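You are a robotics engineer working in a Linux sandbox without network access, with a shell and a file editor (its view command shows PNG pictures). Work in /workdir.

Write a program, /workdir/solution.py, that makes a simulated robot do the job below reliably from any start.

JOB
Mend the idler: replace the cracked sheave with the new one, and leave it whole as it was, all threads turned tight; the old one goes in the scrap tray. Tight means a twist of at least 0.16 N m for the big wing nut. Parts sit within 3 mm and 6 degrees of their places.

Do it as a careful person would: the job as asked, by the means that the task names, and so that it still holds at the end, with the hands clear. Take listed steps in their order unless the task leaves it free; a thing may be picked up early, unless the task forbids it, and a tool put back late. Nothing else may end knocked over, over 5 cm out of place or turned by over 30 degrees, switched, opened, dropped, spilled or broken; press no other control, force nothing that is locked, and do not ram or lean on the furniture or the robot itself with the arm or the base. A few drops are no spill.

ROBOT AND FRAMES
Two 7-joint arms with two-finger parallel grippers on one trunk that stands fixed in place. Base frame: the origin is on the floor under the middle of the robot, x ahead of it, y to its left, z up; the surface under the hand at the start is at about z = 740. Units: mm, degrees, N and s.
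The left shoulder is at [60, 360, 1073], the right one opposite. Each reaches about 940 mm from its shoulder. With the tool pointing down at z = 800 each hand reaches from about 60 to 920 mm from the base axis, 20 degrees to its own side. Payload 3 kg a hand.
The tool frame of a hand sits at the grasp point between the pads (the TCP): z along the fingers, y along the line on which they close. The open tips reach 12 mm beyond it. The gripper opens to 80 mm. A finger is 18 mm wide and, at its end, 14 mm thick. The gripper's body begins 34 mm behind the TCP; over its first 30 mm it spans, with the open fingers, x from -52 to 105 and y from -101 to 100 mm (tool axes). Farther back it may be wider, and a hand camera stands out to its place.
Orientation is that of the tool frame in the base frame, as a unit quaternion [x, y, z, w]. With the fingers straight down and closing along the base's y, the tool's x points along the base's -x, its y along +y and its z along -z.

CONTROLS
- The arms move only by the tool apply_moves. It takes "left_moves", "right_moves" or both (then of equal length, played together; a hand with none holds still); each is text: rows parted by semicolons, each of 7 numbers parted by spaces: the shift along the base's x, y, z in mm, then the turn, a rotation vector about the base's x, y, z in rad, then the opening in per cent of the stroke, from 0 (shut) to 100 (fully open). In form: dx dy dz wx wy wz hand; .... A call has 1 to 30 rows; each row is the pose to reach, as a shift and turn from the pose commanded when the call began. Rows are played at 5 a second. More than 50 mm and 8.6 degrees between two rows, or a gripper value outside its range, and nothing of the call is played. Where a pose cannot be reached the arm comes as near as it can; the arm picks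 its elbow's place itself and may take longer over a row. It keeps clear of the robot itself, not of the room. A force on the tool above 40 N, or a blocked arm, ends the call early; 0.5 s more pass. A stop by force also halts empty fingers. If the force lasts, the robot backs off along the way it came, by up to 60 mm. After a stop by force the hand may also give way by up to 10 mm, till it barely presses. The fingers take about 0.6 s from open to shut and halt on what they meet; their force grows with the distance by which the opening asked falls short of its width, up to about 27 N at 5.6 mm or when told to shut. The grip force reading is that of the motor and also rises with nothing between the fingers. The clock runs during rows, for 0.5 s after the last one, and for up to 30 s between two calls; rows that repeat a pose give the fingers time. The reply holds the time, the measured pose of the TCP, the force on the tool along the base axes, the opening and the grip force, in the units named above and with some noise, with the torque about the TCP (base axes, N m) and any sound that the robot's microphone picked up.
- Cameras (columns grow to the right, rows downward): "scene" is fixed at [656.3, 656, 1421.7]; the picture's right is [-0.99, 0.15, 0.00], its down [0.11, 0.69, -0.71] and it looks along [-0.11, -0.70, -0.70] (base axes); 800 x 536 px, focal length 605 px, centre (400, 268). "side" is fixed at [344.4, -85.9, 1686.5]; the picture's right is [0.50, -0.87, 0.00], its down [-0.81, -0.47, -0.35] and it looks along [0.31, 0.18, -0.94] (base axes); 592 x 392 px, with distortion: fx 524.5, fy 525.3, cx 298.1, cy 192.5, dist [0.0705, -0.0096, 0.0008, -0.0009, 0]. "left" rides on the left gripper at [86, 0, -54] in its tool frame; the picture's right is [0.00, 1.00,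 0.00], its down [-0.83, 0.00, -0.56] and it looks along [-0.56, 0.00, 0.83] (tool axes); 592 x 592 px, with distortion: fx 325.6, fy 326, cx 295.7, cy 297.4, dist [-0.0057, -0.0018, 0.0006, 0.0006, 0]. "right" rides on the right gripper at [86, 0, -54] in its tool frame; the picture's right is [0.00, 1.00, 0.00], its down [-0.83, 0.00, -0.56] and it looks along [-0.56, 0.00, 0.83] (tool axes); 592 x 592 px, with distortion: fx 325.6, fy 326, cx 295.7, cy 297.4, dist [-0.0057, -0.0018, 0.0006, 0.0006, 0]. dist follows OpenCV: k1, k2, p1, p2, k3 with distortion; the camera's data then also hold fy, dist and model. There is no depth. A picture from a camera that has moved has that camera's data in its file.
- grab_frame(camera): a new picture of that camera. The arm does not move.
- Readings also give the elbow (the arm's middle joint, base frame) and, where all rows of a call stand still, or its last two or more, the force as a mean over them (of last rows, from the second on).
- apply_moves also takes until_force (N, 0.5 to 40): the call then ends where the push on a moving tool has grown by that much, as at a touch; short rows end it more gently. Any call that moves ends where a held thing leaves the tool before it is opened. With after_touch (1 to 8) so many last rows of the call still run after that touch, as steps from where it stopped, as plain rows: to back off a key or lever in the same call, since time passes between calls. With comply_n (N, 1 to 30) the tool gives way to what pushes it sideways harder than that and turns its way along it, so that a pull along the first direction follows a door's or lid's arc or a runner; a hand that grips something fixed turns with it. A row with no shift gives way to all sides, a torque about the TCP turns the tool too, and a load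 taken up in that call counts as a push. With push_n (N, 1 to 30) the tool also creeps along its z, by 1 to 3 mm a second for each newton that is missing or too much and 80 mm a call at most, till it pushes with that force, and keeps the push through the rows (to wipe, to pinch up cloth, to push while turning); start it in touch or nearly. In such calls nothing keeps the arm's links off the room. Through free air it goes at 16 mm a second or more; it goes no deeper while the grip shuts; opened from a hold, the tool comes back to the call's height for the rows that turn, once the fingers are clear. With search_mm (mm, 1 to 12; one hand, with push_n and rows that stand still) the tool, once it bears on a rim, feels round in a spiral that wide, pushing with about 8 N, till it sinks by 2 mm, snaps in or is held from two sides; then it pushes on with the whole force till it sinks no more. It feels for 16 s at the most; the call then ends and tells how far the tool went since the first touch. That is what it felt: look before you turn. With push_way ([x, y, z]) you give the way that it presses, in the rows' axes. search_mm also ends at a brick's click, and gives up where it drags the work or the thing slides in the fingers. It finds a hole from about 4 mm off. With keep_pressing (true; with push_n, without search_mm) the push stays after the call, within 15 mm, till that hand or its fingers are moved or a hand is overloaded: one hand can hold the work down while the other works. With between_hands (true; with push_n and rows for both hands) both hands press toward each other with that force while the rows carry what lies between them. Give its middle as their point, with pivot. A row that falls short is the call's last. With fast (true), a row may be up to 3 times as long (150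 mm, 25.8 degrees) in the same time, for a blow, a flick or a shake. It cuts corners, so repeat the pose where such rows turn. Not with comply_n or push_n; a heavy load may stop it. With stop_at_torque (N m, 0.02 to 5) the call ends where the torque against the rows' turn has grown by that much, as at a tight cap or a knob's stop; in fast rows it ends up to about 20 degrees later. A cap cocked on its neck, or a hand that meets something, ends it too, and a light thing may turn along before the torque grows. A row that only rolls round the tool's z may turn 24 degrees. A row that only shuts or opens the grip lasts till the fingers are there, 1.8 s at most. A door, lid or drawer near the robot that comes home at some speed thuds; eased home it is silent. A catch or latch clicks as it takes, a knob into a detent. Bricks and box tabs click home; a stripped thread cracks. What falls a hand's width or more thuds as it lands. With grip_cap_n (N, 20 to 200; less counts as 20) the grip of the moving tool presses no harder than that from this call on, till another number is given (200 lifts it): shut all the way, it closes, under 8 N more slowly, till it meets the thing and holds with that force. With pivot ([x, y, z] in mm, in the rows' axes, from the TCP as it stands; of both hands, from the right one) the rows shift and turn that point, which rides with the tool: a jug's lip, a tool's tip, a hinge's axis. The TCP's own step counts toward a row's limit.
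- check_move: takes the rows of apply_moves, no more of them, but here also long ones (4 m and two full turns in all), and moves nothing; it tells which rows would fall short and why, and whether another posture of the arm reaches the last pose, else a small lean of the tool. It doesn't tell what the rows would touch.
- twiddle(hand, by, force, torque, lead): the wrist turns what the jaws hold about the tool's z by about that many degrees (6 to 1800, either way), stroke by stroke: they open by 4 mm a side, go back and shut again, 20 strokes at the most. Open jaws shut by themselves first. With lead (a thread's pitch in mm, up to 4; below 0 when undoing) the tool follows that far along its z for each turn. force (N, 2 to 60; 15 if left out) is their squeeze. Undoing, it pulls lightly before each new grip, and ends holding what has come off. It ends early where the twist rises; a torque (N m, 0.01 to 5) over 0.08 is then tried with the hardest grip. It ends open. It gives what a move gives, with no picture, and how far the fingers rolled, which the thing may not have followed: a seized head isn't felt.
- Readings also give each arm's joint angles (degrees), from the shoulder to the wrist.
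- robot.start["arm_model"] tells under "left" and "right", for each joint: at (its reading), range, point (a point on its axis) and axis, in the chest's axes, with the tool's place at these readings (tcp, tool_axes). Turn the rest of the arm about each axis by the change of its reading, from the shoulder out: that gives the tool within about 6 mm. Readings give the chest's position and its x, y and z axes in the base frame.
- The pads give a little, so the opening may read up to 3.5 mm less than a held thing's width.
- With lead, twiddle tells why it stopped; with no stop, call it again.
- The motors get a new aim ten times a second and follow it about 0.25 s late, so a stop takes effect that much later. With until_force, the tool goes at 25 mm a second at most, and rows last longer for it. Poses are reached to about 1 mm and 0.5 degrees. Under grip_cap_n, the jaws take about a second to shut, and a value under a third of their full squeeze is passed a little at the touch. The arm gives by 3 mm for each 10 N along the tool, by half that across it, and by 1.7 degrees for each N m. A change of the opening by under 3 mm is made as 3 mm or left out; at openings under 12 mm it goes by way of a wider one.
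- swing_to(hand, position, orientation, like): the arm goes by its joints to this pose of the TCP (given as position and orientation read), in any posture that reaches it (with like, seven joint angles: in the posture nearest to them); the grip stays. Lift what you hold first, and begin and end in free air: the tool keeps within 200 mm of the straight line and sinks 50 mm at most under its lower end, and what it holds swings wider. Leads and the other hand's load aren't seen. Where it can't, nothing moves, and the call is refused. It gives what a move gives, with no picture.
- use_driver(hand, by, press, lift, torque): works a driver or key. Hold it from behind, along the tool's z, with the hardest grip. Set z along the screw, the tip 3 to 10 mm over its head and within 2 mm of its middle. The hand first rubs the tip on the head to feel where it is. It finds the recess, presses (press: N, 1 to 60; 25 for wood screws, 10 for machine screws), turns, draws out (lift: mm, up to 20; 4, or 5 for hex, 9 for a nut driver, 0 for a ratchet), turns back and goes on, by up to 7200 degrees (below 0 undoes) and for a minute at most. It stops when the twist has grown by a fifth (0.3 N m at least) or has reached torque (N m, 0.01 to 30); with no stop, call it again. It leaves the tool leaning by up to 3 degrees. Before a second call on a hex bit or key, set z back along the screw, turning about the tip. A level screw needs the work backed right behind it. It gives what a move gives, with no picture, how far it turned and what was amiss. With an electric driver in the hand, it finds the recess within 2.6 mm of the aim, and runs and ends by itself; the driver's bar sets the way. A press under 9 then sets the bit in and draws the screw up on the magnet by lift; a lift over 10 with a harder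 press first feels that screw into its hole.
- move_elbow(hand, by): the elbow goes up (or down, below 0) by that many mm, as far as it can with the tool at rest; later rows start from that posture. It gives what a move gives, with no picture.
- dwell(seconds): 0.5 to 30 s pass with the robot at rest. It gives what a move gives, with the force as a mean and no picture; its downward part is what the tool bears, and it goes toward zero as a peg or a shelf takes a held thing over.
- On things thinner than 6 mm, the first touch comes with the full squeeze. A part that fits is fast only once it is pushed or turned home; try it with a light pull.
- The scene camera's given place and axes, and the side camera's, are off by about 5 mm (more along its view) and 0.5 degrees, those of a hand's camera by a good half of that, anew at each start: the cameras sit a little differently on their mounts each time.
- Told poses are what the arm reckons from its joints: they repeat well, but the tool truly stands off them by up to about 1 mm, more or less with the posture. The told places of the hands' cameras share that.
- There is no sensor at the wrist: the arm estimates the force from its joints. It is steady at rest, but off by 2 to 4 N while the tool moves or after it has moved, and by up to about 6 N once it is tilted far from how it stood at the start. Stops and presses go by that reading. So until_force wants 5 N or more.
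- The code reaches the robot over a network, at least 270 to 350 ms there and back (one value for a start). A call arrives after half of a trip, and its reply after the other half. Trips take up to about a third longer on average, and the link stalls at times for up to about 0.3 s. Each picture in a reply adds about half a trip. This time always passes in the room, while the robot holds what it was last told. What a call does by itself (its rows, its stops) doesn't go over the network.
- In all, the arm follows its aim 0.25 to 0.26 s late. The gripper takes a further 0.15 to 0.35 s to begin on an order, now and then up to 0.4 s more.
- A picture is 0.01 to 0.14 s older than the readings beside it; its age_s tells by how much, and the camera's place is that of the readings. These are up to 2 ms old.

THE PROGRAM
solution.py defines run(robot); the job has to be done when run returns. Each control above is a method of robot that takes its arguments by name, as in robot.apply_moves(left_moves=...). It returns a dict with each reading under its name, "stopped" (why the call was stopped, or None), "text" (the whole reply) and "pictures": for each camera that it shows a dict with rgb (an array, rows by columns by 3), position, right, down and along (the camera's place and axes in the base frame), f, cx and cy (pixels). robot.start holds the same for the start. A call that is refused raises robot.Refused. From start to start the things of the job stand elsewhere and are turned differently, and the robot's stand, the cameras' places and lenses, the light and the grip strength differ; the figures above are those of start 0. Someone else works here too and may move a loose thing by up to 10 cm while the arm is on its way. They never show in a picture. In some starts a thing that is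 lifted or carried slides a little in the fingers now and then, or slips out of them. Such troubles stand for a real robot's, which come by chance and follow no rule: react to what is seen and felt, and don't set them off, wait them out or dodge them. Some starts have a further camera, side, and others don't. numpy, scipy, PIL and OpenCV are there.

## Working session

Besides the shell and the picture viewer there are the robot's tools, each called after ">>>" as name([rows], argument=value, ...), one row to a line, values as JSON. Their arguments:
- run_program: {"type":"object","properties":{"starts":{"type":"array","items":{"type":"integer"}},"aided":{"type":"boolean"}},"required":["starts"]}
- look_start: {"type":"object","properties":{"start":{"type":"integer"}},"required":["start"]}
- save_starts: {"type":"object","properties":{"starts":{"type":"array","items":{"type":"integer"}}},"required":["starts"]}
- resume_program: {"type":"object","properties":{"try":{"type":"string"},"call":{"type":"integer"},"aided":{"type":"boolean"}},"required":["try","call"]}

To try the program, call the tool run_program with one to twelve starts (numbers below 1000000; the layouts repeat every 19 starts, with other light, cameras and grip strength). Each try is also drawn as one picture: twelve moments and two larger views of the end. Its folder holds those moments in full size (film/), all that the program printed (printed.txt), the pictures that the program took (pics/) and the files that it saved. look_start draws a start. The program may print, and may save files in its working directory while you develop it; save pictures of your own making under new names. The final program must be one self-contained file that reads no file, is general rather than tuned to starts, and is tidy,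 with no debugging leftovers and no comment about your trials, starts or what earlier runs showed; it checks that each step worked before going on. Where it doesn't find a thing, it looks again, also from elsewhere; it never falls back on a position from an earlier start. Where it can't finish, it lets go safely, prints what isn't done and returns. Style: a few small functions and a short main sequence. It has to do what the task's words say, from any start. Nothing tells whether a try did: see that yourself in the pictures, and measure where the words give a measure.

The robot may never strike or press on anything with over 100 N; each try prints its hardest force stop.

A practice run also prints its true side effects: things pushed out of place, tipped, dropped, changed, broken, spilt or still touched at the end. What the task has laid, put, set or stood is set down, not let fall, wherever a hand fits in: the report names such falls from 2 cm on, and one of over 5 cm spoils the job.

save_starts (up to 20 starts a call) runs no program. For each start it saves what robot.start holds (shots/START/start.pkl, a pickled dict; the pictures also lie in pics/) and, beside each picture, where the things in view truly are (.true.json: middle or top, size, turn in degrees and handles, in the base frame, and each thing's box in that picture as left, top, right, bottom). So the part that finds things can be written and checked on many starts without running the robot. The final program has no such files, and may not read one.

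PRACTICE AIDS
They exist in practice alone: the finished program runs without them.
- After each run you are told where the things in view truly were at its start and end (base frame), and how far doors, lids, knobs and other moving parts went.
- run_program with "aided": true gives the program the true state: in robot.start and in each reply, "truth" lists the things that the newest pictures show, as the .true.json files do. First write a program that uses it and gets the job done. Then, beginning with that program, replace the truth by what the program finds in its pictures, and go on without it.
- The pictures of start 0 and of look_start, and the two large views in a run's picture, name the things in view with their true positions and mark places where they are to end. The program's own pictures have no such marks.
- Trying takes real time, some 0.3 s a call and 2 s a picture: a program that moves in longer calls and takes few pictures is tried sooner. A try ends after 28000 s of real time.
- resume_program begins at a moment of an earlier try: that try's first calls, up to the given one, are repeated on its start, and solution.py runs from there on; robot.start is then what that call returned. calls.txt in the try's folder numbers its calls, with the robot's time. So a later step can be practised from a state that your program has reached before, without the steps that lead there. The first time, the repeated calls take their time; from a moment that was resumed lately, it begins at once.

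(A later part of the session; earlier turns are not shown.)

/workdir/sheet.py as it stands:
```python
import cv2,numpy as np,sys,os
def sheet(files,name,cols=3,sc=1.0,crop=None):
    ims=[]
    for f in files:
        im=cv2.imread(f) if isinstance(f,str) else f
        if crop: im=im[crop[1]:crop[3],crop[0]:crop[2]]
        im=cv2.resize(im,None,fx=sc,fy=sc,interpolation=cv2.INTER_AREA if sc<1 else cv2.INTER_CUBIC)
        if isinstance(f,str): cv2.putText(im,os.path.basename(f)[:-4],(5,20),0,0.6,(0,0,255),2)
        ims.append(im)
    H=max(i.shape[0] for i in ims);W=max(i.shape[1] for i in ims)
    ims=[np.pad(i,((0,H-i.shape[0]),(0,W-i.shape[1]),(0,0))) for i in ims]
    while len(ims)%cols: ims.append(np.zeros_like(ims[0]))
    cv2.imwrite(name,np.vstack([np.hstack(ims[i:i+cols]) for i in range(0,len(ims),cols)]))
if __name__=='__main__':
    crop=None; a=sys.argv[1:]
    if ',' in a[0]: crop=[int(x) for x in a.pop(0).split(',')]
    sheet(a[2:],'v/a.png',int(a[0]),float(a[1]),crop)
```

>>> run_program(starts=[2,7,12,16], aided=true)

```text
start 2: the program ran to its end; ended at 54 s after 38 calls; force stops 0; side effects: idler nut is still touched; picture: runs/010_start2/film.png
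truly, at the start (base frame, mm): idler foot middle [734.0, 134.0, 778.0], turned -47.0 degrees; sheave middle [721.0, -18.0, 757.0], turned 124.0 degrees; idler spacer middle [719.0, 150.0, 787.0], turned -47.0 degrees; yellow cable guard middle [736.0, 132.0, 796.0], turned -47.0 degrees; big wing nut middle [719.0, 150.0, 811.0], turned -47.0 degrees; cracked sheave middle [719.0, 150.0, 773.0], turned -47.0 degrees; scrap tray top [700.0, 355.0, 744.0], turned -90.0 degrees; sheave board middle [766.0, -75.0, 748.0], turned -89.0 degrees; idler leaflet middle [915.0, 119.0, 885.0], turned -90.0 degrees; scrap tray middle [700.0, 355.0, 755.0], turned -90.0 degrees
truly, at the end (base frame, mm): idler foot middle [731.0, 131.0, 778.0], turned -59.0 degrees; sheave middle [721.0, -18.0, 757.0], turned 124.0 degrees; idler spacer middle [719.0, 150.0, 787.0], turned -59.0 degrees; yellow cable guard middle [732.0, 128.0, 796.0], turned -58.0 degrees; big wing nut middle [719.0, 150.0, 811.0], turned -59.0 degrees; cracked sheave middle [719.0, 150.0, 773.0], turned -59.0 degrees; scrap tray top [700.0, 355.0, 744.0], turned -90.0 degrees; idler leaflet middle [915.0, 119.0, 885.0], turned -90.0 degrees; scrap tray middle [700.0, 355.0, 755.0], turned -90.0 degrees; sheave board middle [766.0, -75.0, 748.0], turned -89.0 degrees

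start 7: the program ran to its end; ended at 51 s after 38 calls; force stops 0; side effects: idler nut is still touched; picture: runs/010_start7/film.png
truly, at the start (base frame, mm): idler foot middle [582.0, -34.0, 778.0], turned -102.0 degrees; sheave middle [670.0, -166.0, 759.0], turned 23.0 degrees; idler spacer middle [586.0, -13.0, 787.0], turned -102.0 degrees; yellow cable guard middle [581.0, -37.0, 796.0], turned -102.0 degrees; big wing nut middle [586.0, -13.0, 811.0], turned -102.0 degrees; cracked sheave middle [586.0, -13.0, 773.0], turned -102.0 degrees; scrap tray top [598.0, 231.0, 744.0], turned -92.0 degrees; scrap tray middle [598.0, 231.0, 755.0], turned -92.0 degrees; sheave board middle [702.0, -190.0, 748.0], turned -80.0 degrees; duster middle [724.0, 579.0, 760.0], its own corners [[654.0, 493.0, 741.0], [752.0, 536.0, 741.0], [819.0, 698.0, 758.0], [701.0, 512.0, 798.0]], 27% lying open; idler leaflet middle [871.0, 14.0, 885.0], turned -90.0 degrees
truly, at the end (base frame, mm): idler foot middle [577.0, -33.0, 778.0], turned -113.0 degrees; sheave middle [670.0, -166.0, 759.0], turned 23.0 degrees; idler spacer middle [586.0, -13.0, 787.0], turned -113.0 degrees; yellow cable guard middle [576.0, -36.0, 796.0], turned -113.0 degrees; big wing nut middle [586.0, -13.0, 811.0], turned -113.0 degrees; cracked sheave middle [586.0, -13.0, 773.0], turned -113.0 degrees; scrap tray top [598.0, 231.0, 744.0], turned -92.0 degrees; sheave board middle [702.0, -190.0, 748.0], turned -80.0 degrees; scrap tray middle [598.0, 231.0, 755.0], turned -92.0 degrees; idler leaflet middle [871.0, 14.0, 885.0], turned -90.0 degrees; duster middle [724.0, 579.0, 760.0], its own corners [[654.0, 493.0, 741.0], [752.0, 536.0, 741.0], [819.0, 698.0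, 758.0], [701.0, 512.0, 798.0]], 27% lying open

start 12: the program ran to its end; ended at 54 s after 38 calls; force stops 0; side effects: idler nut is still touched; picture: runs/010_start12/film.png
truly, at the start (base frame, mm): idler foot middle [740.0, 93.0, 778.0], turned -139.0 degrees; sheave middle [746.0, -114.0, 759.0], turned -13.0 degrees; idler spacer middle [757.0, 108.0, 787.0], turned -139.0 degrees; yellow cable guard middle [738.0, 91.0, 796.0], turned -139.0 degrees; big wing nut middle [757.0, 108.0, 811.0], turned -139.0 degrees; cracked sheave middle [757.0, 108.0, 773.0], turned -139.0 degrees; scrap tray top [642.0, 388.0, 744.0], turned -93.0 degrees; sheave board middle [690.0, -96.0, 748.0], turned -66.0 degrees; scrap tray middle [642.0, 388.0, 755.0], turned -93.0 degrees; idler leaflet middle [915.0, 169.0, 885.0], turned -88.0 degrees
truly, at the end (base frame, mm): idler foot middle [738.0, 97.0, 778.0], turned -151.0 degrees; sheave middle [746.0, -114.0, 759.0], turned -13.0 degrees; idler spacer middle [757.0, 107.0, 787.0], turned -151.0 degrees; yellow cable guard middle [735.0, 95.0, 796.0], turned -151.0 degrees; big wing nut middle [757.0, 107.0, 811.0], turned -151.0 degrees; cracked sheave middle [757.0, 107.0, 773.0], turned -151.0 degrees; scrap tray top [642.0, 388.0, 744.0], turned -93.0 degrees; idler leaflet middle [915.0, 169.0, 885.0], turned -88.0 degrees; sheave board middle [690.0, -96.0, 748.0], turned -66.0 degrees; scrap tray middle [642.0, 388.0, 755.0], turned -93.0 degrees

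start 16: the program ran to its end; ended at 53 s after 38 calls; force stops 0; side effects: idler nut is still touched; picture: runs/010_start16/film.png
truly, at the start (base frame, mm): idler foot middle [604.0, -12.0, 778.0], turned -70.0 degrees; sheave middle [780.0, -194.0, 749.0], turned 39.0 degrees; idler spacer middle [596.0, 9.0, 787.0], turned -70.0 degrees; yellow cable guard middle [605.0, -14.0, 796.0], turned -70.0 degrees; big wing nut middle [596.0, 9.0, 811.0], turned -70.0 degrees; cracked sheave middle [596.0, 9.0, 773.0], turned -70.0 degrees; scrap tray top [700.0, 255.0, 744.0], turned -90.0 degrees; sheave board middle [673.0, -185.0, 748.0], turned -68.0 degrees; scrap tray middle [700.0, 255.0, 755.0], turned -90.0 degrees
truly, at the end (base frame, mm): idler foot middle [612.0, 4.0, 779.0], turned -78.0 degrees; sheave middle [780.0, -194.0, 749.0], turned 39.0 degrees; yellow cable guard middle [612.0, 1.0, 796.0], turned -78.0 degrees; big wing nut middle [607.0, 26.0, 812.0], turned -78.0 degrees; cracked sheave middle [607.0, 26.0, 773.0], turned -78.0 degrees; scrap tray top [700.0, 255.0, 744.0], turned -90.0 degrees; sheave board middle [673.0, -185.0, 748.0], turned -68.0 degrees; scrap tray middle [700.0, 255.0, 755.0], turned -90.0 degrees; idler leaflet middle [925.0, 81.0, 885.0], turned -89.0 degrees
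```

```bash
cd /workdir; for R in $(ls -d runs/* | tail -4); do echo $R; ls -l --time-style=full-iso $R/log.txt $R/pics/000_left.png| cut -c30-; cat $R/log.txt | sed 's/ J \[[^]]*\]//; s/ t [0-9.]* \[[^]]*\]//; s/ F \[[^]]*\]//; s/, 0, \[.*//' | tail -n +11; done
```

```text
runs/010_start12
07 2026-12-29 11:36:43.153511982 +0000 runs/010_start12/log.txt
37 1970-01-01 00:00:00.000000000 +0000 runs/010_start12/pics/000_left.png
slip yaw 13.2 w 17.0 gf 36.7 M [-0.02  0.02  0.04] []
   truth big wing nut ([756.0, 108.0, 811.0], -139.0
   truth idler foot ([740.0, 93.0, 778.0], -139.0
t0 yaw 11.8 w 17.0 gf 35.6 M [0.01 0.06 0.13] []
t1 yaw 10.3 w 17.0 gf 35.7 M [-0.01  0.07  0.18] []
t2 yaw 8.7 w 17.0 gf 36.1 M [0.08 0.02 0.18] []
   truth big wing nut ([756.0, 108.0, 811.0], -139.0
   truth idler foot ([740.0, 93.0, 778.0], -139.0
t3 yaw 7.3 w 17.0 gf 35.9 M [0.   0.03 0.16] []
t4 yaw 6.0 w 17.0 gf 36.3 M [0.   0.07 0.29] []
t5 yaw 5.0 w 17.2 gf 36.1 M [-0.05  0.06  0.6 ] []
   truth big wing nut ([756.0, 108.0, 811.0], -139.0
   truth idler foot ([740.0, 93.0, 778.0], -139.0
t6 yaw 3.7 w 17.3 gf 36.1 M [-0.26  0.03  0.81] []
t7 yaw 2.4 w 17.3 gf 36.0 M [-0.17 -0.04  0.88] []
t8 yaw 1.0 w 17.4 gf 35.7 M [-0.29 -0.01  0.92] []
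   truth big wing nut ([757.0, 107.0, 811.0], -142.0
   truth idler foot ([740.0, 94.0, 778.0], -142.0
t9 yaw -0.7 w 17.4 gf 36.4 M [-0.11  0.05  0.84] []
t10 yaw -1.9 w 17.4 gf 36.3 M [-0.18  0.03  0.79] []
t11 yaw -3.7 w 17.4 gf 35.8 M [-0.27 -0.1   0.71] []
   truth big wing nut ([757.0, 108.0, 811.0], -147.0
   truth idler foot ([739.0, 96.0, 778.0], -147.0
t12 yaw -4.9 w 17.4 gf 35.8 M [-0.19  0.09  0.77] []
t13 yaw -6.5 w 17.4 gf 36.1 M [-0.27  0.14  0.78] []
t14 yaw -8.3 w 17.4 gf 35.5 M [-0.23  0.17  0.76] []
   truth big wing nut ([757.0, 107.0, 811.0], -151.0
   truth idler foot ([738.0, 97.0, 778.0], -151.0
runs/010_start16
21 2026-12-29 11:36:32.281511585 +0000 runs/010_start16/log.txt
46 1970-01-01 00:00:00.000000000 +0000 runs/010_start16/pics/000_left.png
slip yaw 82.0 w 17.1 gf 29.0 M [-0.23  0.21  0.15] []
   truth big wing nut ([596.0, 9.0, 811.0], -70.0
   truth idler foot ([604.0, -12.0, 778.0], -70.0
t0 yaw 80.7 w 17.1 gf 29.1 M [-0.05  0.14  0.12] []
t1 yaw 79.3 w 17.1 gf 28.9 M [-0.15  0.04  0.13] []
t2 yaw 78.4 w 17.1 gf 28.9 M [-0.12  0.04  0.06] []
   truth big wing nut ([596.0, 9.0, 811.0], -70.0
   truth idler foot ([604.0, -12.0, 778.0], -70.0
t3 yaw 78.4 w 17.1 gf 28.6 M [-0.13 -0.02  0.07] []
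t4 yaw 78.6 w 17.1 gf 28.4 M [-0.3   0.13  0.09] []
t5 yaw 78.4 w 17.1 gf 29.3 M [-0.26 -0.01  0.1 ] []
   truth big wing nut ([597.0, 12.0, 811.0], -70.0
   truth idler foot ([605.0, -9.0, 778.0], -71.0
t6 yaw 78.4 w 17.1 gf 29.7 M [ 0.01  0.28 -0.03] []
t7 yaw 78.9 w 17.1 gf 29.4 M [-0.06 -0.02 -0.04] []
t8 yaw 79.1 w 17.1 gf 28.7 M [-0.05  0.08 -0.04] []
   truth big wing nut ([603.0, 19.0, 811.0], -75.0
   truth idler foot ([609.0, -2.0, 778.0], -75.0
t9 yaw 79.2 w 17.1 gf 29.1 M [-0.16  0.06 -0.04] []
t10 yaw 79.6 w 17.1 gf 29.1 M [-0.26  0.17  0.01] []
t11 yaw 79.1 w 17.1 gf 28.8 M [-0.08  0.04  0.05] []
   truth big wing nut ([607.0, 24.0, 812.0], -78.0
   truth idler foot ([612.0, 3.0, 778.0], -78.0
t12 yaw 79.1 w 17.1 gf 28.9 M [-0.1   0.04  0.09] []
t13 yaw 79.2 w 17.1 gf 28.6 M [-0.15  0.32  0.18] []
t14 yaw 79.2 w 17.1 gf 29.1 M [-0.01  0.1  -0.04] []
   truth big wing nut ([607.0, 26.0, 812.0], -78.0, 1, [801.0, 823.0])
   truth idler foot ([612.0, 4.0, 779.0], -78.0, 1, [740.0, 817.0])
runs/010_start2
72 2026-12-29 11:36:48.737512186 +0000 runs/010_start2/log.txt
19 1970-01-01 00:00:00.000000000 +0000 runs/010_start2/pics/000_left.png
slip yaw -75.2 w 17.3 gf 26.1 M [ 0.16 -0.01  0.08] []
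   truth big wing nut ([719.0, 150.0, 811.0], -47.0
   truth idler foot ([734.0, 134.0, 778.0], -47.0
t0 yaw -76.2 w 17.3 gf 26.3 M [ 0.13 -0.02  0.23] []
t1 yaw -77.7 w 17.3 gf 25.8 M [0.11 0.06 0.13] []
t2 yaw -79.3 w 17.0 gf 26.4 M [ 0.09 -0.02  0.12] []
   truth big wing nut ([719.0, 150.0, 811.0], -47.0
   truth idler foot ([734.0, 134.0, 778.0], -47.0
t3 yaw -80.8 w 17.0 gf 26.0 M [-0.07  0.22  0.21] []
t4 yaw -82.0 w 17.0 gf 26.0 M [0.09 0.42 0.33] []
t5 yaw -83.2 w 17.3 gf 25.9 M [0.03 0.25 0.51] []
   truth big wing nut ([719.0, 150.0, 811.0], -47.0
   truth idler foot ([734.0, 134.0, 778.0], -47.0
t6 yaw -84.1 w 17.6 gf 25.7 M [-0.01  0.24  0.84] []
t7 yaw -85.7 w 17.6 gf 25.8 M [-0.12  0.2   0.72] []
t8 yaw -87.0 w 17.6 gf 26.2 M [ 0.02 -0.2   0.78] []
   truth big wing nut ([719.0, 150.0, 811.0], -50.0
   truth idler foot ([733.0, 133.0, 778.0], -50.0
t9 yaw -88.5 w 17.6 gf 26.4 M [-0.01  0.02  0.88] []
t10 yaw -90.3 w 17.6 gf 25.9 M [-0.07  0.    1.02] []
t11 yaw -91.5 w 17.6 gf 26.1 M [-0.01 -0.04  0.95] []
   truth big wing nut ([719.0, 150.0, 811.0], -54.0
   truth idler foot ([732.0, 132.0, 778.0], -54.0
t12 yaw -93.6 w 17.6 gf 25.4 M [-0.03  0.24  0.82] []
t13 yaw -94.6 w 17.6 gf 25.5 M [-0.15  0.13  1.14] []
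t14 yaw -96.3 w 17.6 gf 26.0 M [ 0.1  -0.02  0.75] []
   truth big wing nut ([719.0, 150.0, 811.0], -59.0
   truth idler foot ([731.0, 131.0, 778.0], -59.0
runs/010_start7
97 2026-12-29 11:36:35.673511709 +0000 runs/010_start7/log.txt
46 1970-01-01 00:00:00.000000000 +0000 runs/010_start7/pics/000_left.png
slip yaw 50.1 w 17.2 gf 29.4 M [-0.18 -0.12  0.11] []
   truth big wing nut ([586.0, -13.0, 811.0], -102.0
   truth idler foot ([582.0, -34.0, 778.0], -101.0
t0 yaw 48.7 w 17.2 gf 29.4 M [-0.17 -0.09  0.14] []
t1 yaw 46.9 w 17.2 gf 28.8 M [-0.1  -0.12  0.03] []
t2 yaw 45.6 w 17.2 gf 29.2 M [-0.16 -0.02  0.05] []
   truth big wing nut ([586.0, -13.0, 811.0], -102.0
   truth idler foot ([582.0, -34.0, 778.0], -101.0
t3 yaw 44.2 w 17.2 gf 29.3 M [-0.09 -0.04  0.1 ] []
t4 yaw 42.8 w 17.2 gf 29.3 M [-0.15 -0.09  0.07] []
t5 yaw 41.9 w 17.3 gf 29.1 M [-0.15 -0.02  0.31] []
   truth big wing nut ([586.0, -13.0, 811.0], -102.0
   truth idler foot ([582.0, -34.0, 778.0], -101.0
t6 yaw 40.9 w 17.4 gf 29.1 M [-0.18 -0.15  0.54] []
t7 yaw 39.2 w 17.6 gf 29.2 M [-0.16 -0.09  0.64] []
t8 yaw 37.9 w 17.6 gf 28.4 M [-0.15 -0.16  0.51] []
   truth big wing nut ([586.0, -12.0, 811.0], -104.0
   truth idler foot ([581.0, -34.0, 778.0], -104.0
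t9 yaw 36.3 w 17.6 gf 29.2 M [ 0.05 -0.15  0.6 ] []
t10 yaw 35.1 w 17.6 gf 28.9 M [ 0.06 -0.09  0.74] []
t11 yaw 33.2 w 17.6 gf 29.3 M [-0.03  0.07  0.71] []
   truth big wing nut ([586.0, -13.0, 811.0], -109.0
   truth idler foot ([579.0, -34.0, 778.0], -109.0
t12 yaw 31.9 w 17.6 gf 28.7 M [ 0.05 -0.07  0.69] []
t13 yaw 30.4 w 17.6 gf 28.6 M [ 0.   -0.01  0.68] []
t14 yaw 29.0 w 17.6 gf 28.7 M [-0.28  0.02  0.55] []
   truth big wing nut ([586.0, -13.0, 811.0], -113.0
   truth idler foot ([577.0, -33.0, 778.0], -113.0
```

```bash
cd /workdir; cat runs/010_start16/log.txt | grep -v truth | sed 's/ w .* J / J /' | head -24; for s in 2 7 12; do echo; cat runs/010_start$s/log.txt | grep -v truth | sed 's/ w .* J / J /' | head -9; done
```

```text
 t 1.5 [ 559.4  229.6 1039.6] yaw 0.1 J [8.6, -3.4, 6.0, 127.4, 0.3, 55.9, 14.5] []
 t 3.0 [ 560.2 -231.1 1040.3] yaw -0.0 J [13.9, -3.3, 0.5, 127.2, 0.2, 56.2, 14.3] []
 t 5.9 [ 480.  -400.7 1040.3] yaw 0.1 J [4.7, -20.0, -10.0, 144.4, -4.0, 55.3, -2.5] []
 t 8.3 [596.4   8.9 899.6] yaw 0.1 J [22.5, 28.2, 11.7, 106.2, -7.8, 46.4, 38.3] []
 t 11.4 [596.1   8.  850. ] yaw 70.0 J [34.4, 32.7, -1.2, 106.6, 1.4, 40.7, 102.3] []
 t 15.3 [596.1   8.6 845.2] yaw -20.2 J [19.2, 34.3, 15.0, 106.3, -12.5, 40.9, 20.9] []
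 t 19.0 [596.6   8.6 850.1] yaw -110.0 J [4.9, 37.5, 30.8, 105.4, -26.6, 44.5, -60.2] []
 t 23.9 [596.1   8.5 850.3] yaw 109.8 J [-13.4, 49.3, 53.2, 103.5, -49.0, 53.6, -188.1] []
 t 25.1 [596.    8.7 814.1] yaw 110.0 J [-11.2, 52.5, 50.0, 102.6, -51.6, 51.0, -186.8] []
 t 26.8 [595.9   8.7 814.3] yaw 110.0 J [-11.3, 52.4, 50.0, 102.7, -51.6, 50.9, -186.7] []
slip t 28.4 [596.1   9.2 814.7] yaw 82.0 J [-20.4, 64.8, 64.1, 101.3, -67.5, 61.8, -208.6] []
t0 t 30.3 [596.1   9.1 814.8] yaw 80.7 J [-22.8, 70.3, 69.0, 100.9, -73.3, 66.8, -208.3] []
t1 t 31.7 [596.1   9.2 814.8] yaw 79.3 J [-25.7, 78.9, 75.8, 100.5, -81.3, 74.0, -208.6] []
t2 t 33.1 [596.1   9.1 814.9] yaw 78.4 J [-27.4, 88.1, 82.5, 100.4, -89.6, 82.2, -208.7] []
t3 t 35.0 [596.1   9.1 814.9] yaw 78.4 J [-27.7, 90.1, 83.9, 100.4, -91.3, 83.8, -208.8] []
t4 t 36.5 [596.1   9.2 815. ] yaw 78.6 J [-27.8, 90.0, 83.8, 100.6, -91.4, 83.5, -208.6] []
t5 t 37.9 [597.   11.8 814.9] yaw 78.4 J [-28.1, 89.8, 83.7, 100.7, -91.4, 83.5, -208.8] []
t6 t 39.8 [598.7  14.  815.1] yaw 78.4 J [-28.2, 89.8, 83.7, 100.6, -91.2, 83.5, -209.2] []
t7 t 41.4 [601.   17.3 815.3] yaw 78.9 J [-28.6, 89.5, 83.5, 100.8, -91.5, 83.3, -208.8] []
t8 t 42.8 [603.5  20.1 815.4] yaw 79.1 J [-28.9, 89.4, 83.4, 100.9, -91.6, 83.1, -208.8] []
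t9 t 44.7 [605.5  22.4 815.5] yaw 79.2 J [-29.1, 89.3, 83.4, 100.8, -91.5, 83.0, -209.1] []
t10 t 46.1 [606.6  24.5 815.8] yaw 79.6 J [-29.5, 89.3, 83.3, 101.0, -91.6, 82.8, -208.8] []
t11 t 47.6 [606.6  25.5 816.2] yaw 79.1 J [-29.9, 90.1, 83.9, 101.7, -93.2, 83.4, -208.9] []
t12 t 49.5 [606.7  25.5 816.3] yaw 79.1 J [-29.9, 90.0, 83.9, 101.7, -93.2, 83.3, -208.8] []

 t 1.8 [ 560.4  229.8 1040.1] yaw -0.0 J [5.1, -3.2, 9.4, 127.1, 0.6, 56.2, 14.2] []
 t 3.7 [ 559.7 -229.8 1039.8] yaw 0.1 J [11.3, -3.4, 3.2, 127.5, 0.3, 55.8, 14.3] []
 t 7.0 [ 479.7 -399.9 1039.7] yaw 0.1 J [2.4, -19.9, -7.7, 144.5, -3.0, 55.1, -3.2] []
 t 9.2 [718.9 149.9 900.1] yaw -0.0 J [10.4, 36.2, 8.7, 92.5, -6.5, 52.0, 21.5] []
 t 12.5 [719.6 150.2 850.2] yaw 70.3 J [21.3, 40.5, -4.3, 92.9, 4.3, 46.7, 85.4] []
 t 16.4 [718.8 149.6 845.1] yaw -20.2 J [7.7, 41.5, 11.7, 92.8, -10.8, 46.7, 3.8] []
 t 20.2 [719.1 150.2 849.6] yaw -110.2 J [-5.3, 44.6, 27.6, 91.8, -25.0, 50.1, -78.3] []
 t 23.3 [719.1 150.3 849.8] yaw -46.8 J [2.9, 42.0, 17.4, 92.4, -15.4, 48.1, -20.3] []
 t 24.6 [719.1 150.2 815. ] yaw -47.1 J [3.6, 45.6, 16.5, 91.8, -16.4, 45.2, -20.1] []

 t 1.7 [ 559.8  229.9 1040.4] yaw -0.0 J [8.1, -3.4, 6.4, 127.3, 0.5, 56.1, 14.2] []
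 t 3.1 [ 559.6 -229.6 1040.1] yaw -0.2 J [5.8, -3.2, 8.7, 127.1, 0.6, 56.4, 14.4] []
 t 6.2 [ 479.6  400.  1039.9] yaw -0.1 J [-0.5, -19.8, -4.9, 144.5, -1.8, 55.2, -4.1] []
 t 8.6 [586.7 -12.8 899.1] yaw -0.2 J [20.3, 27.0, 14.1, 108.6, -9.0, 45.7, 39.5] []
 t 11.8 [585.9 -13.1 850.1] yaw -70.3 J [32.8, 31.1, 0.7, 109.4, -0.8, 39.5, 104.2] []
 t 15.7 [586.1 -13.3 844.8] yaw 19.9 J [17.6, 33.1, 16.6, 108.8, -14.3, 40.3, 22.8] []
 t 19.4 [586.1 -13.3 849.7] yaw 110.0 J [1.9, 36.9, 33.7, 108.0, -29.2, 43.8, -58.1] []
 t 21.8 [586.2 -13.7 849.6] yaw 78.0 J [7.1, 35.0, 27.9, 108.4, -23.6, 42.4, -29.6] []
 t 23.1 [585.5 -12.8 814.5] yaw 78.2 J [8.7, 38.9, 25.8, 107.7, -25.8, 39.3, -28.4] []

 t 1.1 [ 559.8  229.7 1040.4] yaw -0.0 J [6.6, -3.3, 7.9, 127.2, 0.5, 56.1, 14.2] []
 t 2.5 [ 559.9 -229.9 1038.8] yaw 0.1 J [10.8, -3.4, 3.8, 127.5, 0.3, 55.7, 14.3] []
 t 5.8 [ 479.7 -399.3 1039.7] yaw 0.1 J [1.9, -19.9, -7.1, 144.6, -2.8, 55.2, -3.3] []
 t 8.2 [756.5 107.1 900.1] yaw -0.0 J [14.4, 45.6, 7.8, 76.0, -6.5, 58.9, 23.2] []
 t 11.4 [757.3 108.1 850.4] yaw 70.2 J [23.3, 49.6, -4.8, 76.5, 4.9, 54.0, 87.6] []
 t 15.2 [757.2 108.1 844.7] yaw -20.2 J [12.2, 50.6, 10.5, 76.2, -10.3, 54.2, 4.9] []
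 t 19.0 [757. 108. 850.] yaw -110.2 J [1.8, 52.9, 25.5, 75.6, -24.4, 56.8, -78.5] []
 t 24.2 [757.5 107.7 850. ] yaw 41.2 J [19.7, 49.5, 0.2, 76.5, 0.1, 53.9, 61.0] []
 t 25.5 [757.  108.2 814.9] yaw 41.0 J [19.7, 52.9, 0.2, 75.9, 0.1, 51.1, 60.7] []
```

View /workdir/runs/010_start16/film.png

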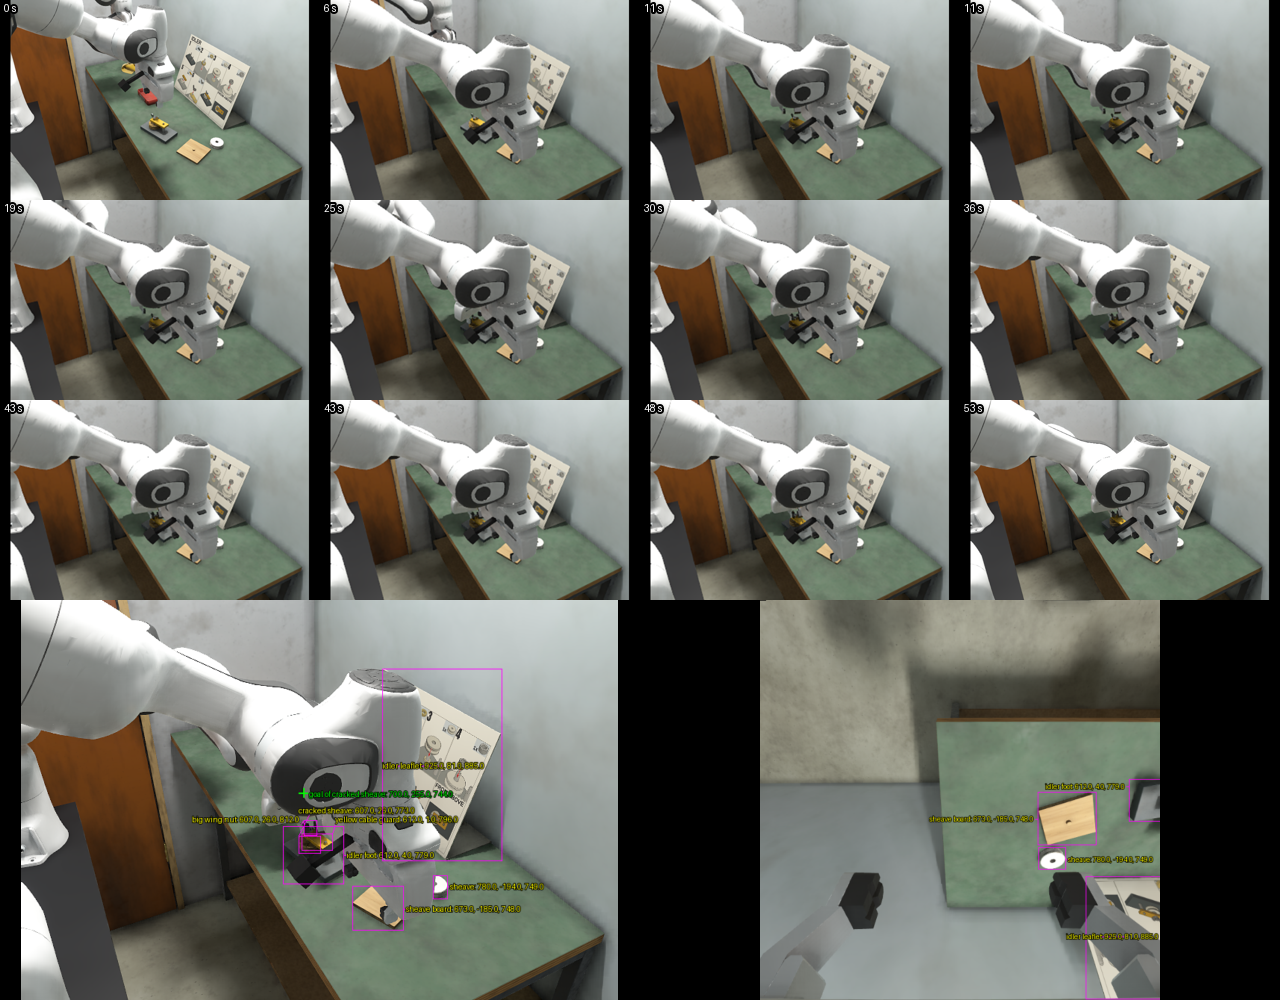

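```bash
cd /workdir; P=runs/005_start0/pics; Q=runs/006_start0/pics; python3 - <<'EOF'
import cv2,numpy as np
from sheet import sheet
P='runs/005_start0/pics/';Q='runs/006_start0/pics/'
def c(f,x,y,r=60,s=5): 
    im=cv2.imread(f+'_right.png')[y-r:y+r,x-r:x+r]; return cv2.resize(im,(600,600),interpolation=cv2.INTER_CUBIC)
sheet([c(P+'085',303,355),c(Q+'212',300,270),c(Q+'216',375,268),c(P+'077',305,450,70),c(Q+'147',300,340,90),c(P+'110',300,460,75)],'v/a.png',3)
EOF
```

```text
(no output)
```

View /workdir/v/a.png

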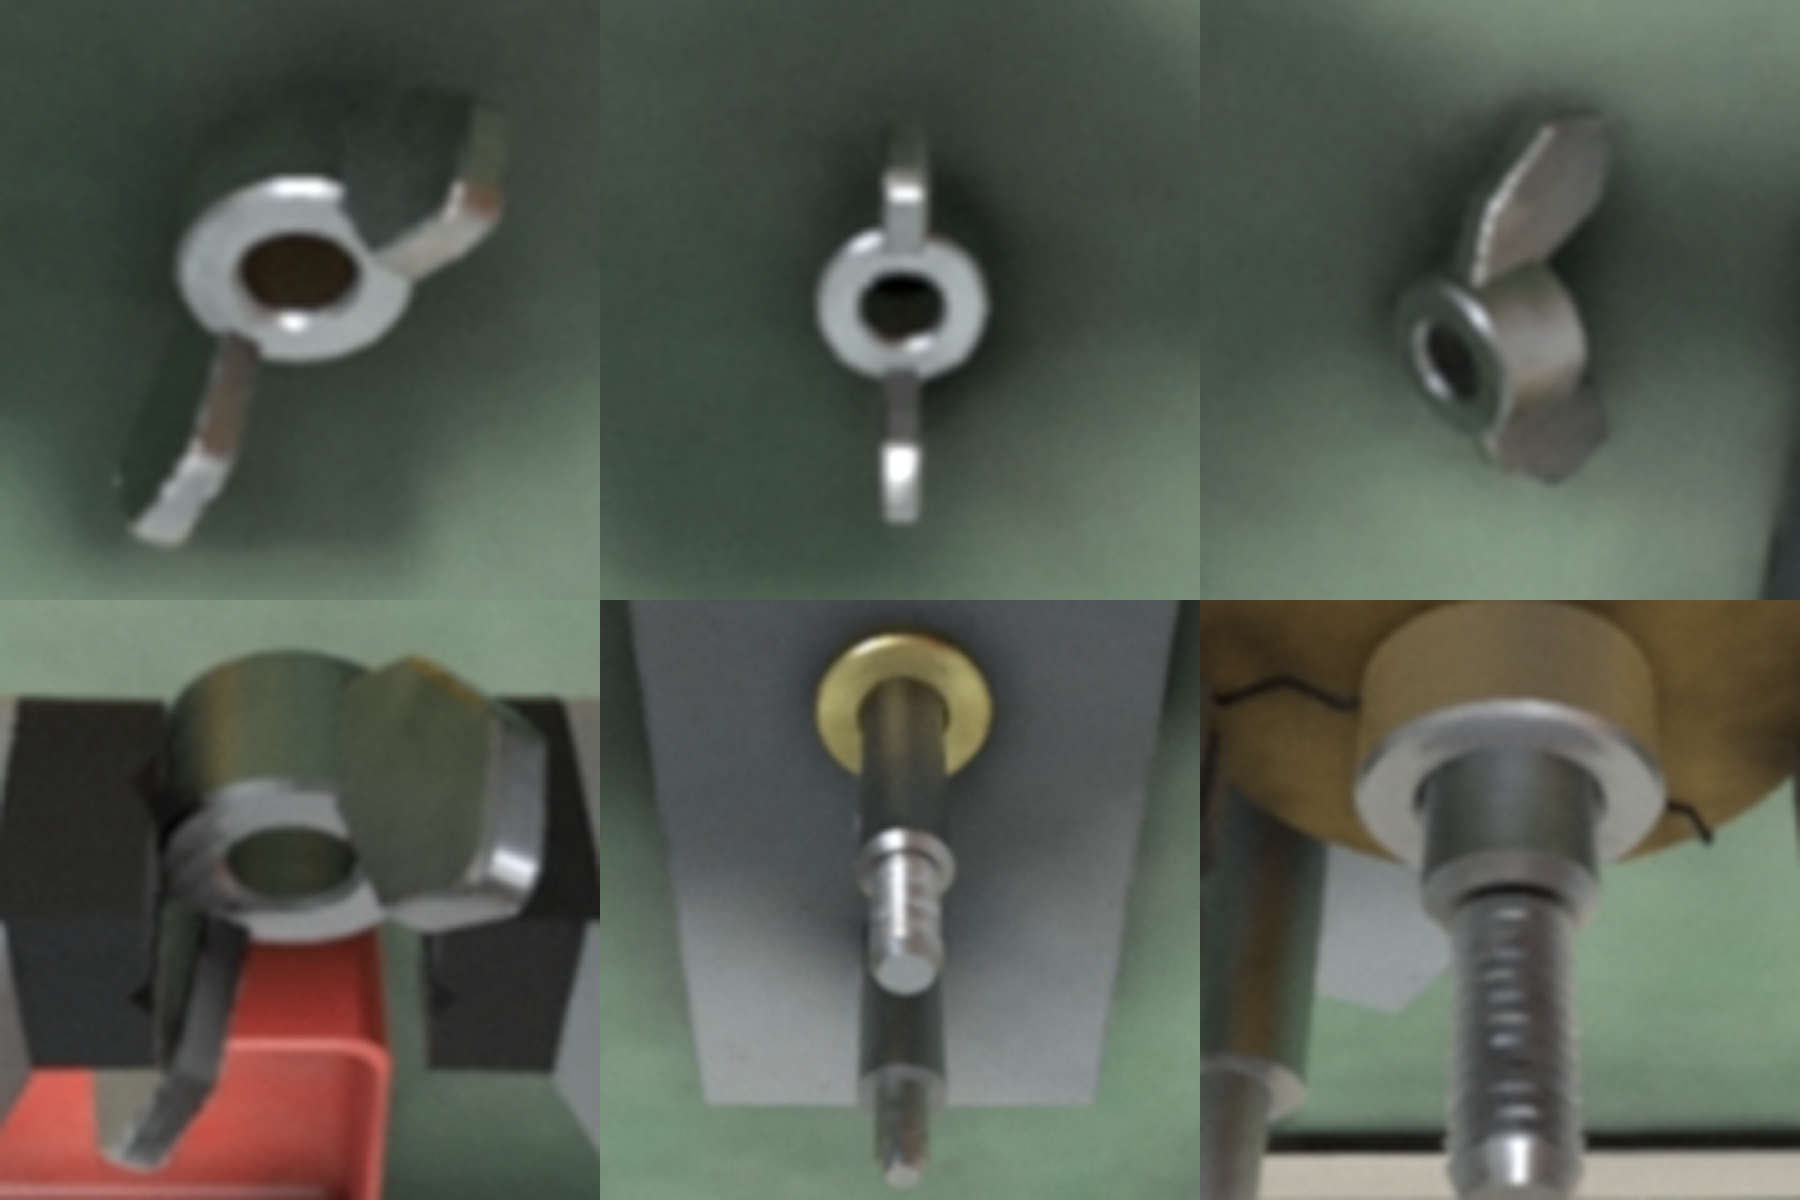

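```bash
cd /workdir; ls; cat base.py; cat solution.py; cat sheet.py; ls runs; ls runs/010_start2 runs/010_start2/pics
```

```text
base.py
pics
runs
sheet.py
shots
solution.py
start0
v
import numpy as np, cv2, pickle
import builtins
_log=open("log.txt","w")
def print(*a): builtins.print(*a,file=_log,flush=True)
from scipy.spatial.transform import Rotation as Rot
np.set_printoptions(precision=2,suppress=True,linewidth=200)
def tool(yaw, pitch=0):
    return Rot.from_euler('z', yaw, degrees=True)*Rot.from_euler('y', pitch, degrees=True)*Rot.from_quat([0,1,0,0])
def yaw_of(R):
    y=R.as_matrix()[:,1]; return np.degrees(np.arctan2(-y[0],y[1]))
class Arm:
    def __init__(s, robot, name):
        s.r=robot; s.n=name; s.read(robot.start); s.p=s.mp.copy(); s.R=s.mR; s.g=100 if s.w>70 else 0
    def read(s,o):
        n=s.n; s.o=o
        s.mp=np.array(o[n+'_position']); s.mR=Rot.from_quat(o[n+'_orientation']); s.w=o[n+'_gripper_width']; s.F=np.array(o[n+'_contact_force']); s.M=np.array(o[n+'_moment'])
    def show(s,tag=''):
        o=s.o
        extra=[l for l in o['text'].split('\n') if not l.startswith(('left','right','chest','time_s'))]
        print(tag,'t',o['time_s'],s.mp,'yaw %.1f'%yaw_of(s.mR),'w',s.w,'gf',o[s.n+'_finger_force'],'F',s.F,'M',s.M,'J',o[s.n+'_joint angles'],extra)
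    def go(s,p=None,R=None,g=None,turn=None,step=35,astep=8,hold=0,tag='',**kw):
        p=s.p if p is None else np.array(p,float); R=R if R is not None else s.R; g=s.g if g is None else g
        d=p-s.p; w=(R*s.R.inv()).as_rotvec()
        if turn is not None: w=np.array([0,0,np.radians(turn)]); R=Rot.from_rotvec(w)*s.R
        n=int(max(1,np.ceil(np.linalg.norm(d)/step),np.ceil(np.degrees(np.linalg.norm(w))/astep)))
        rows=[' '.join('%.4f'%v for v in [*(d*k/n),*(w*k/n),g]) for k in list(range(1,n+1))+[n]*hold]
        o=s.r.apply_moves(**{s.n+'_moves':';'.join(rows)},**kw)
        s.p=p; s.R=R; s.g=g; s.read(o)
        if o['stopped'] or 'push_n' in kw or 'comply_n' in kw: s.p=s.mp.copy(); s.R=s.mR
        s.show(tag)
        return o
    def look(s):
        o=s.r.grab_frame(camera=s.n)
        s.T={t['name']:t for t in o.get('truth',[])}
        return o
def tr(a,*names):
    for n in names:
        t=a.T.get(n); print('   truth',n,t and (t['centre'],t['yaw'],t['tilt'],t['foot_top_z']))
def rows(a,lst,**kw):
    """lst: (dp, dyaw, g) relative to the commanded pose"""
    txt=';'.join(' '.join('%.4f'%v for v in [*d,0,0,np.radians(y),g]) for d,y,g in lst)
    o=a.r.apply_moves(**{a.n+'_moves':txt},**kw)
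    d,y,g=lst[-1]
    a.p=a.p+d; a.R=Rot.from_euler('z',y,degrees=True)*a.R; a.g=g; a.read(o)
    if o['stopped'] or 'push_n' in kw or 'comply_n' in kw: a.p=a.mp.copy(); a.R=a.mR
    return o
def stroke(a,s,dz,**kw):
    Z=np.array([0,0,1.])
    L=[(0*Z,0,68)]+[(0*Z,-s*22.5*k,68) for k in range(1,9)]+[(0*Z,-s*180,68),(0*Z,-s*180,0)]+[(dz*k/8*Z,-s*180+s*22.5*k,0) for k in range(1,9)]
    o=rows(a,L,**kw); a.show('stroke'); return o
exec(open('/workdir/base.py').read())
def run(robot):
    T={t['name']:t for t in robot.start['truth']}
    c=np.array(T['big wing nut']['centre']); yaw=T['big wing nut']['yaw']; S=c[:2]
    L=Arm(robot,'left'); R=Arm(robot,'right')
    L.go([560,230,1040]); R.go([560,-230,1040]); L.look(); R.look()
    a,b=(L,R) if c[1]>0 else (R,L)
    b.go([480,400 if b is L else -400,1040])
    s=1 if a is R else -1
    a.go([*S,900],tool(0)); a.look()
    for y,z in [(-70*s,850),(20*s,845),(110*s,850)]:
        a.go([*S,z],tool(y),astep=8); a.look()
    y=(yaw-20*s-50+90)%180-90+20*s+50
    a.go([*S,850],tool(y),g=68); a.go([*S,814.5]); a.go(g=0)
    a.go(turn=-28,astep=10,tag='slip'); a.look(); tr(a,'big wing nut','idler foot')
    for k in range(15):
        o=a.go(turn=-1.5,hold=2,tag='t%d'%k)
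        if k%3==2: a.look(); tr(a,'big wing nut','idler foot')
        if abs(a.M[2])>1.5: break
import cv2,numpy as np,sys,os
def sheet(files,name,cols=3,sc=1.0,crop=None):
    ims=[]
    for f in files:
        im=cv2.imread(f) if isinstance(f,str) else f
        if crop: im=im[crop[1]:crop[3],crop[0]:crop[2]]
        im=cv2.resize(im,None,fx=sc,fy=sc,interpolation=cv2.INTER_AREA if sc<1 else cv2.INTER_CUBIC)
        if isinstance(f,str): cv2.putText(im,os.path.basename(f)[:-4],(5,20),0,0.6,(0,0,255),2)
        ims.append(im)
    H=max(i.shape[0] for i in ims);W=max(i.shape[1] for i in ims)
    ims=[np.pad(i,((0,H-i.shape[0]),(0,W-i.shape[1]),(0,0))) for i in ims]
    while len(ims)%cols: ims.append(np.zeros_like(ims[0]))
    cv2.imwrite(name,np.vstack([np.hstack(ims[i:i+cols]) for i in range(0,len(ims),cols)]))
if __name__=='__main__':
    crop=None; a=sys.argv[1:]
    if ',' in a[0]: crop=[int(x) for x in a.pop(0).split(',')]
    sheet(a[2:],'v/a.png',int(a[0]),float(a[1]),crop)
002_start0
003_start0
004_start0
005_start0
006_start0
007_start0
008_start0
009_start10
009_start14
009_start4
010_start12
010_start16
010_start2
010_start7
runs/010_start2:
calls.txt
film
film.png
log.txt
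pics
printed.txt
solution.py

runs/010_start2/pics:
000_left.json
000_left.png
000_right.json
000_right.png
000_scene.json
000_scene.png
000_side.json
000_side.png
003_left.json
003_left.png
004_right.json
004_right.png
008_left.json
008_left.png
011_left.json
011_left.png
013_left.json
013_left.png
016_left.json
016_left.png
022_left.json
022_left.png
027_left.json
027_left.png
032_left.json
032_left.png
037_left.json
037_left.png
042_left.json
042_left.png
047_left.json
047_left.png
```

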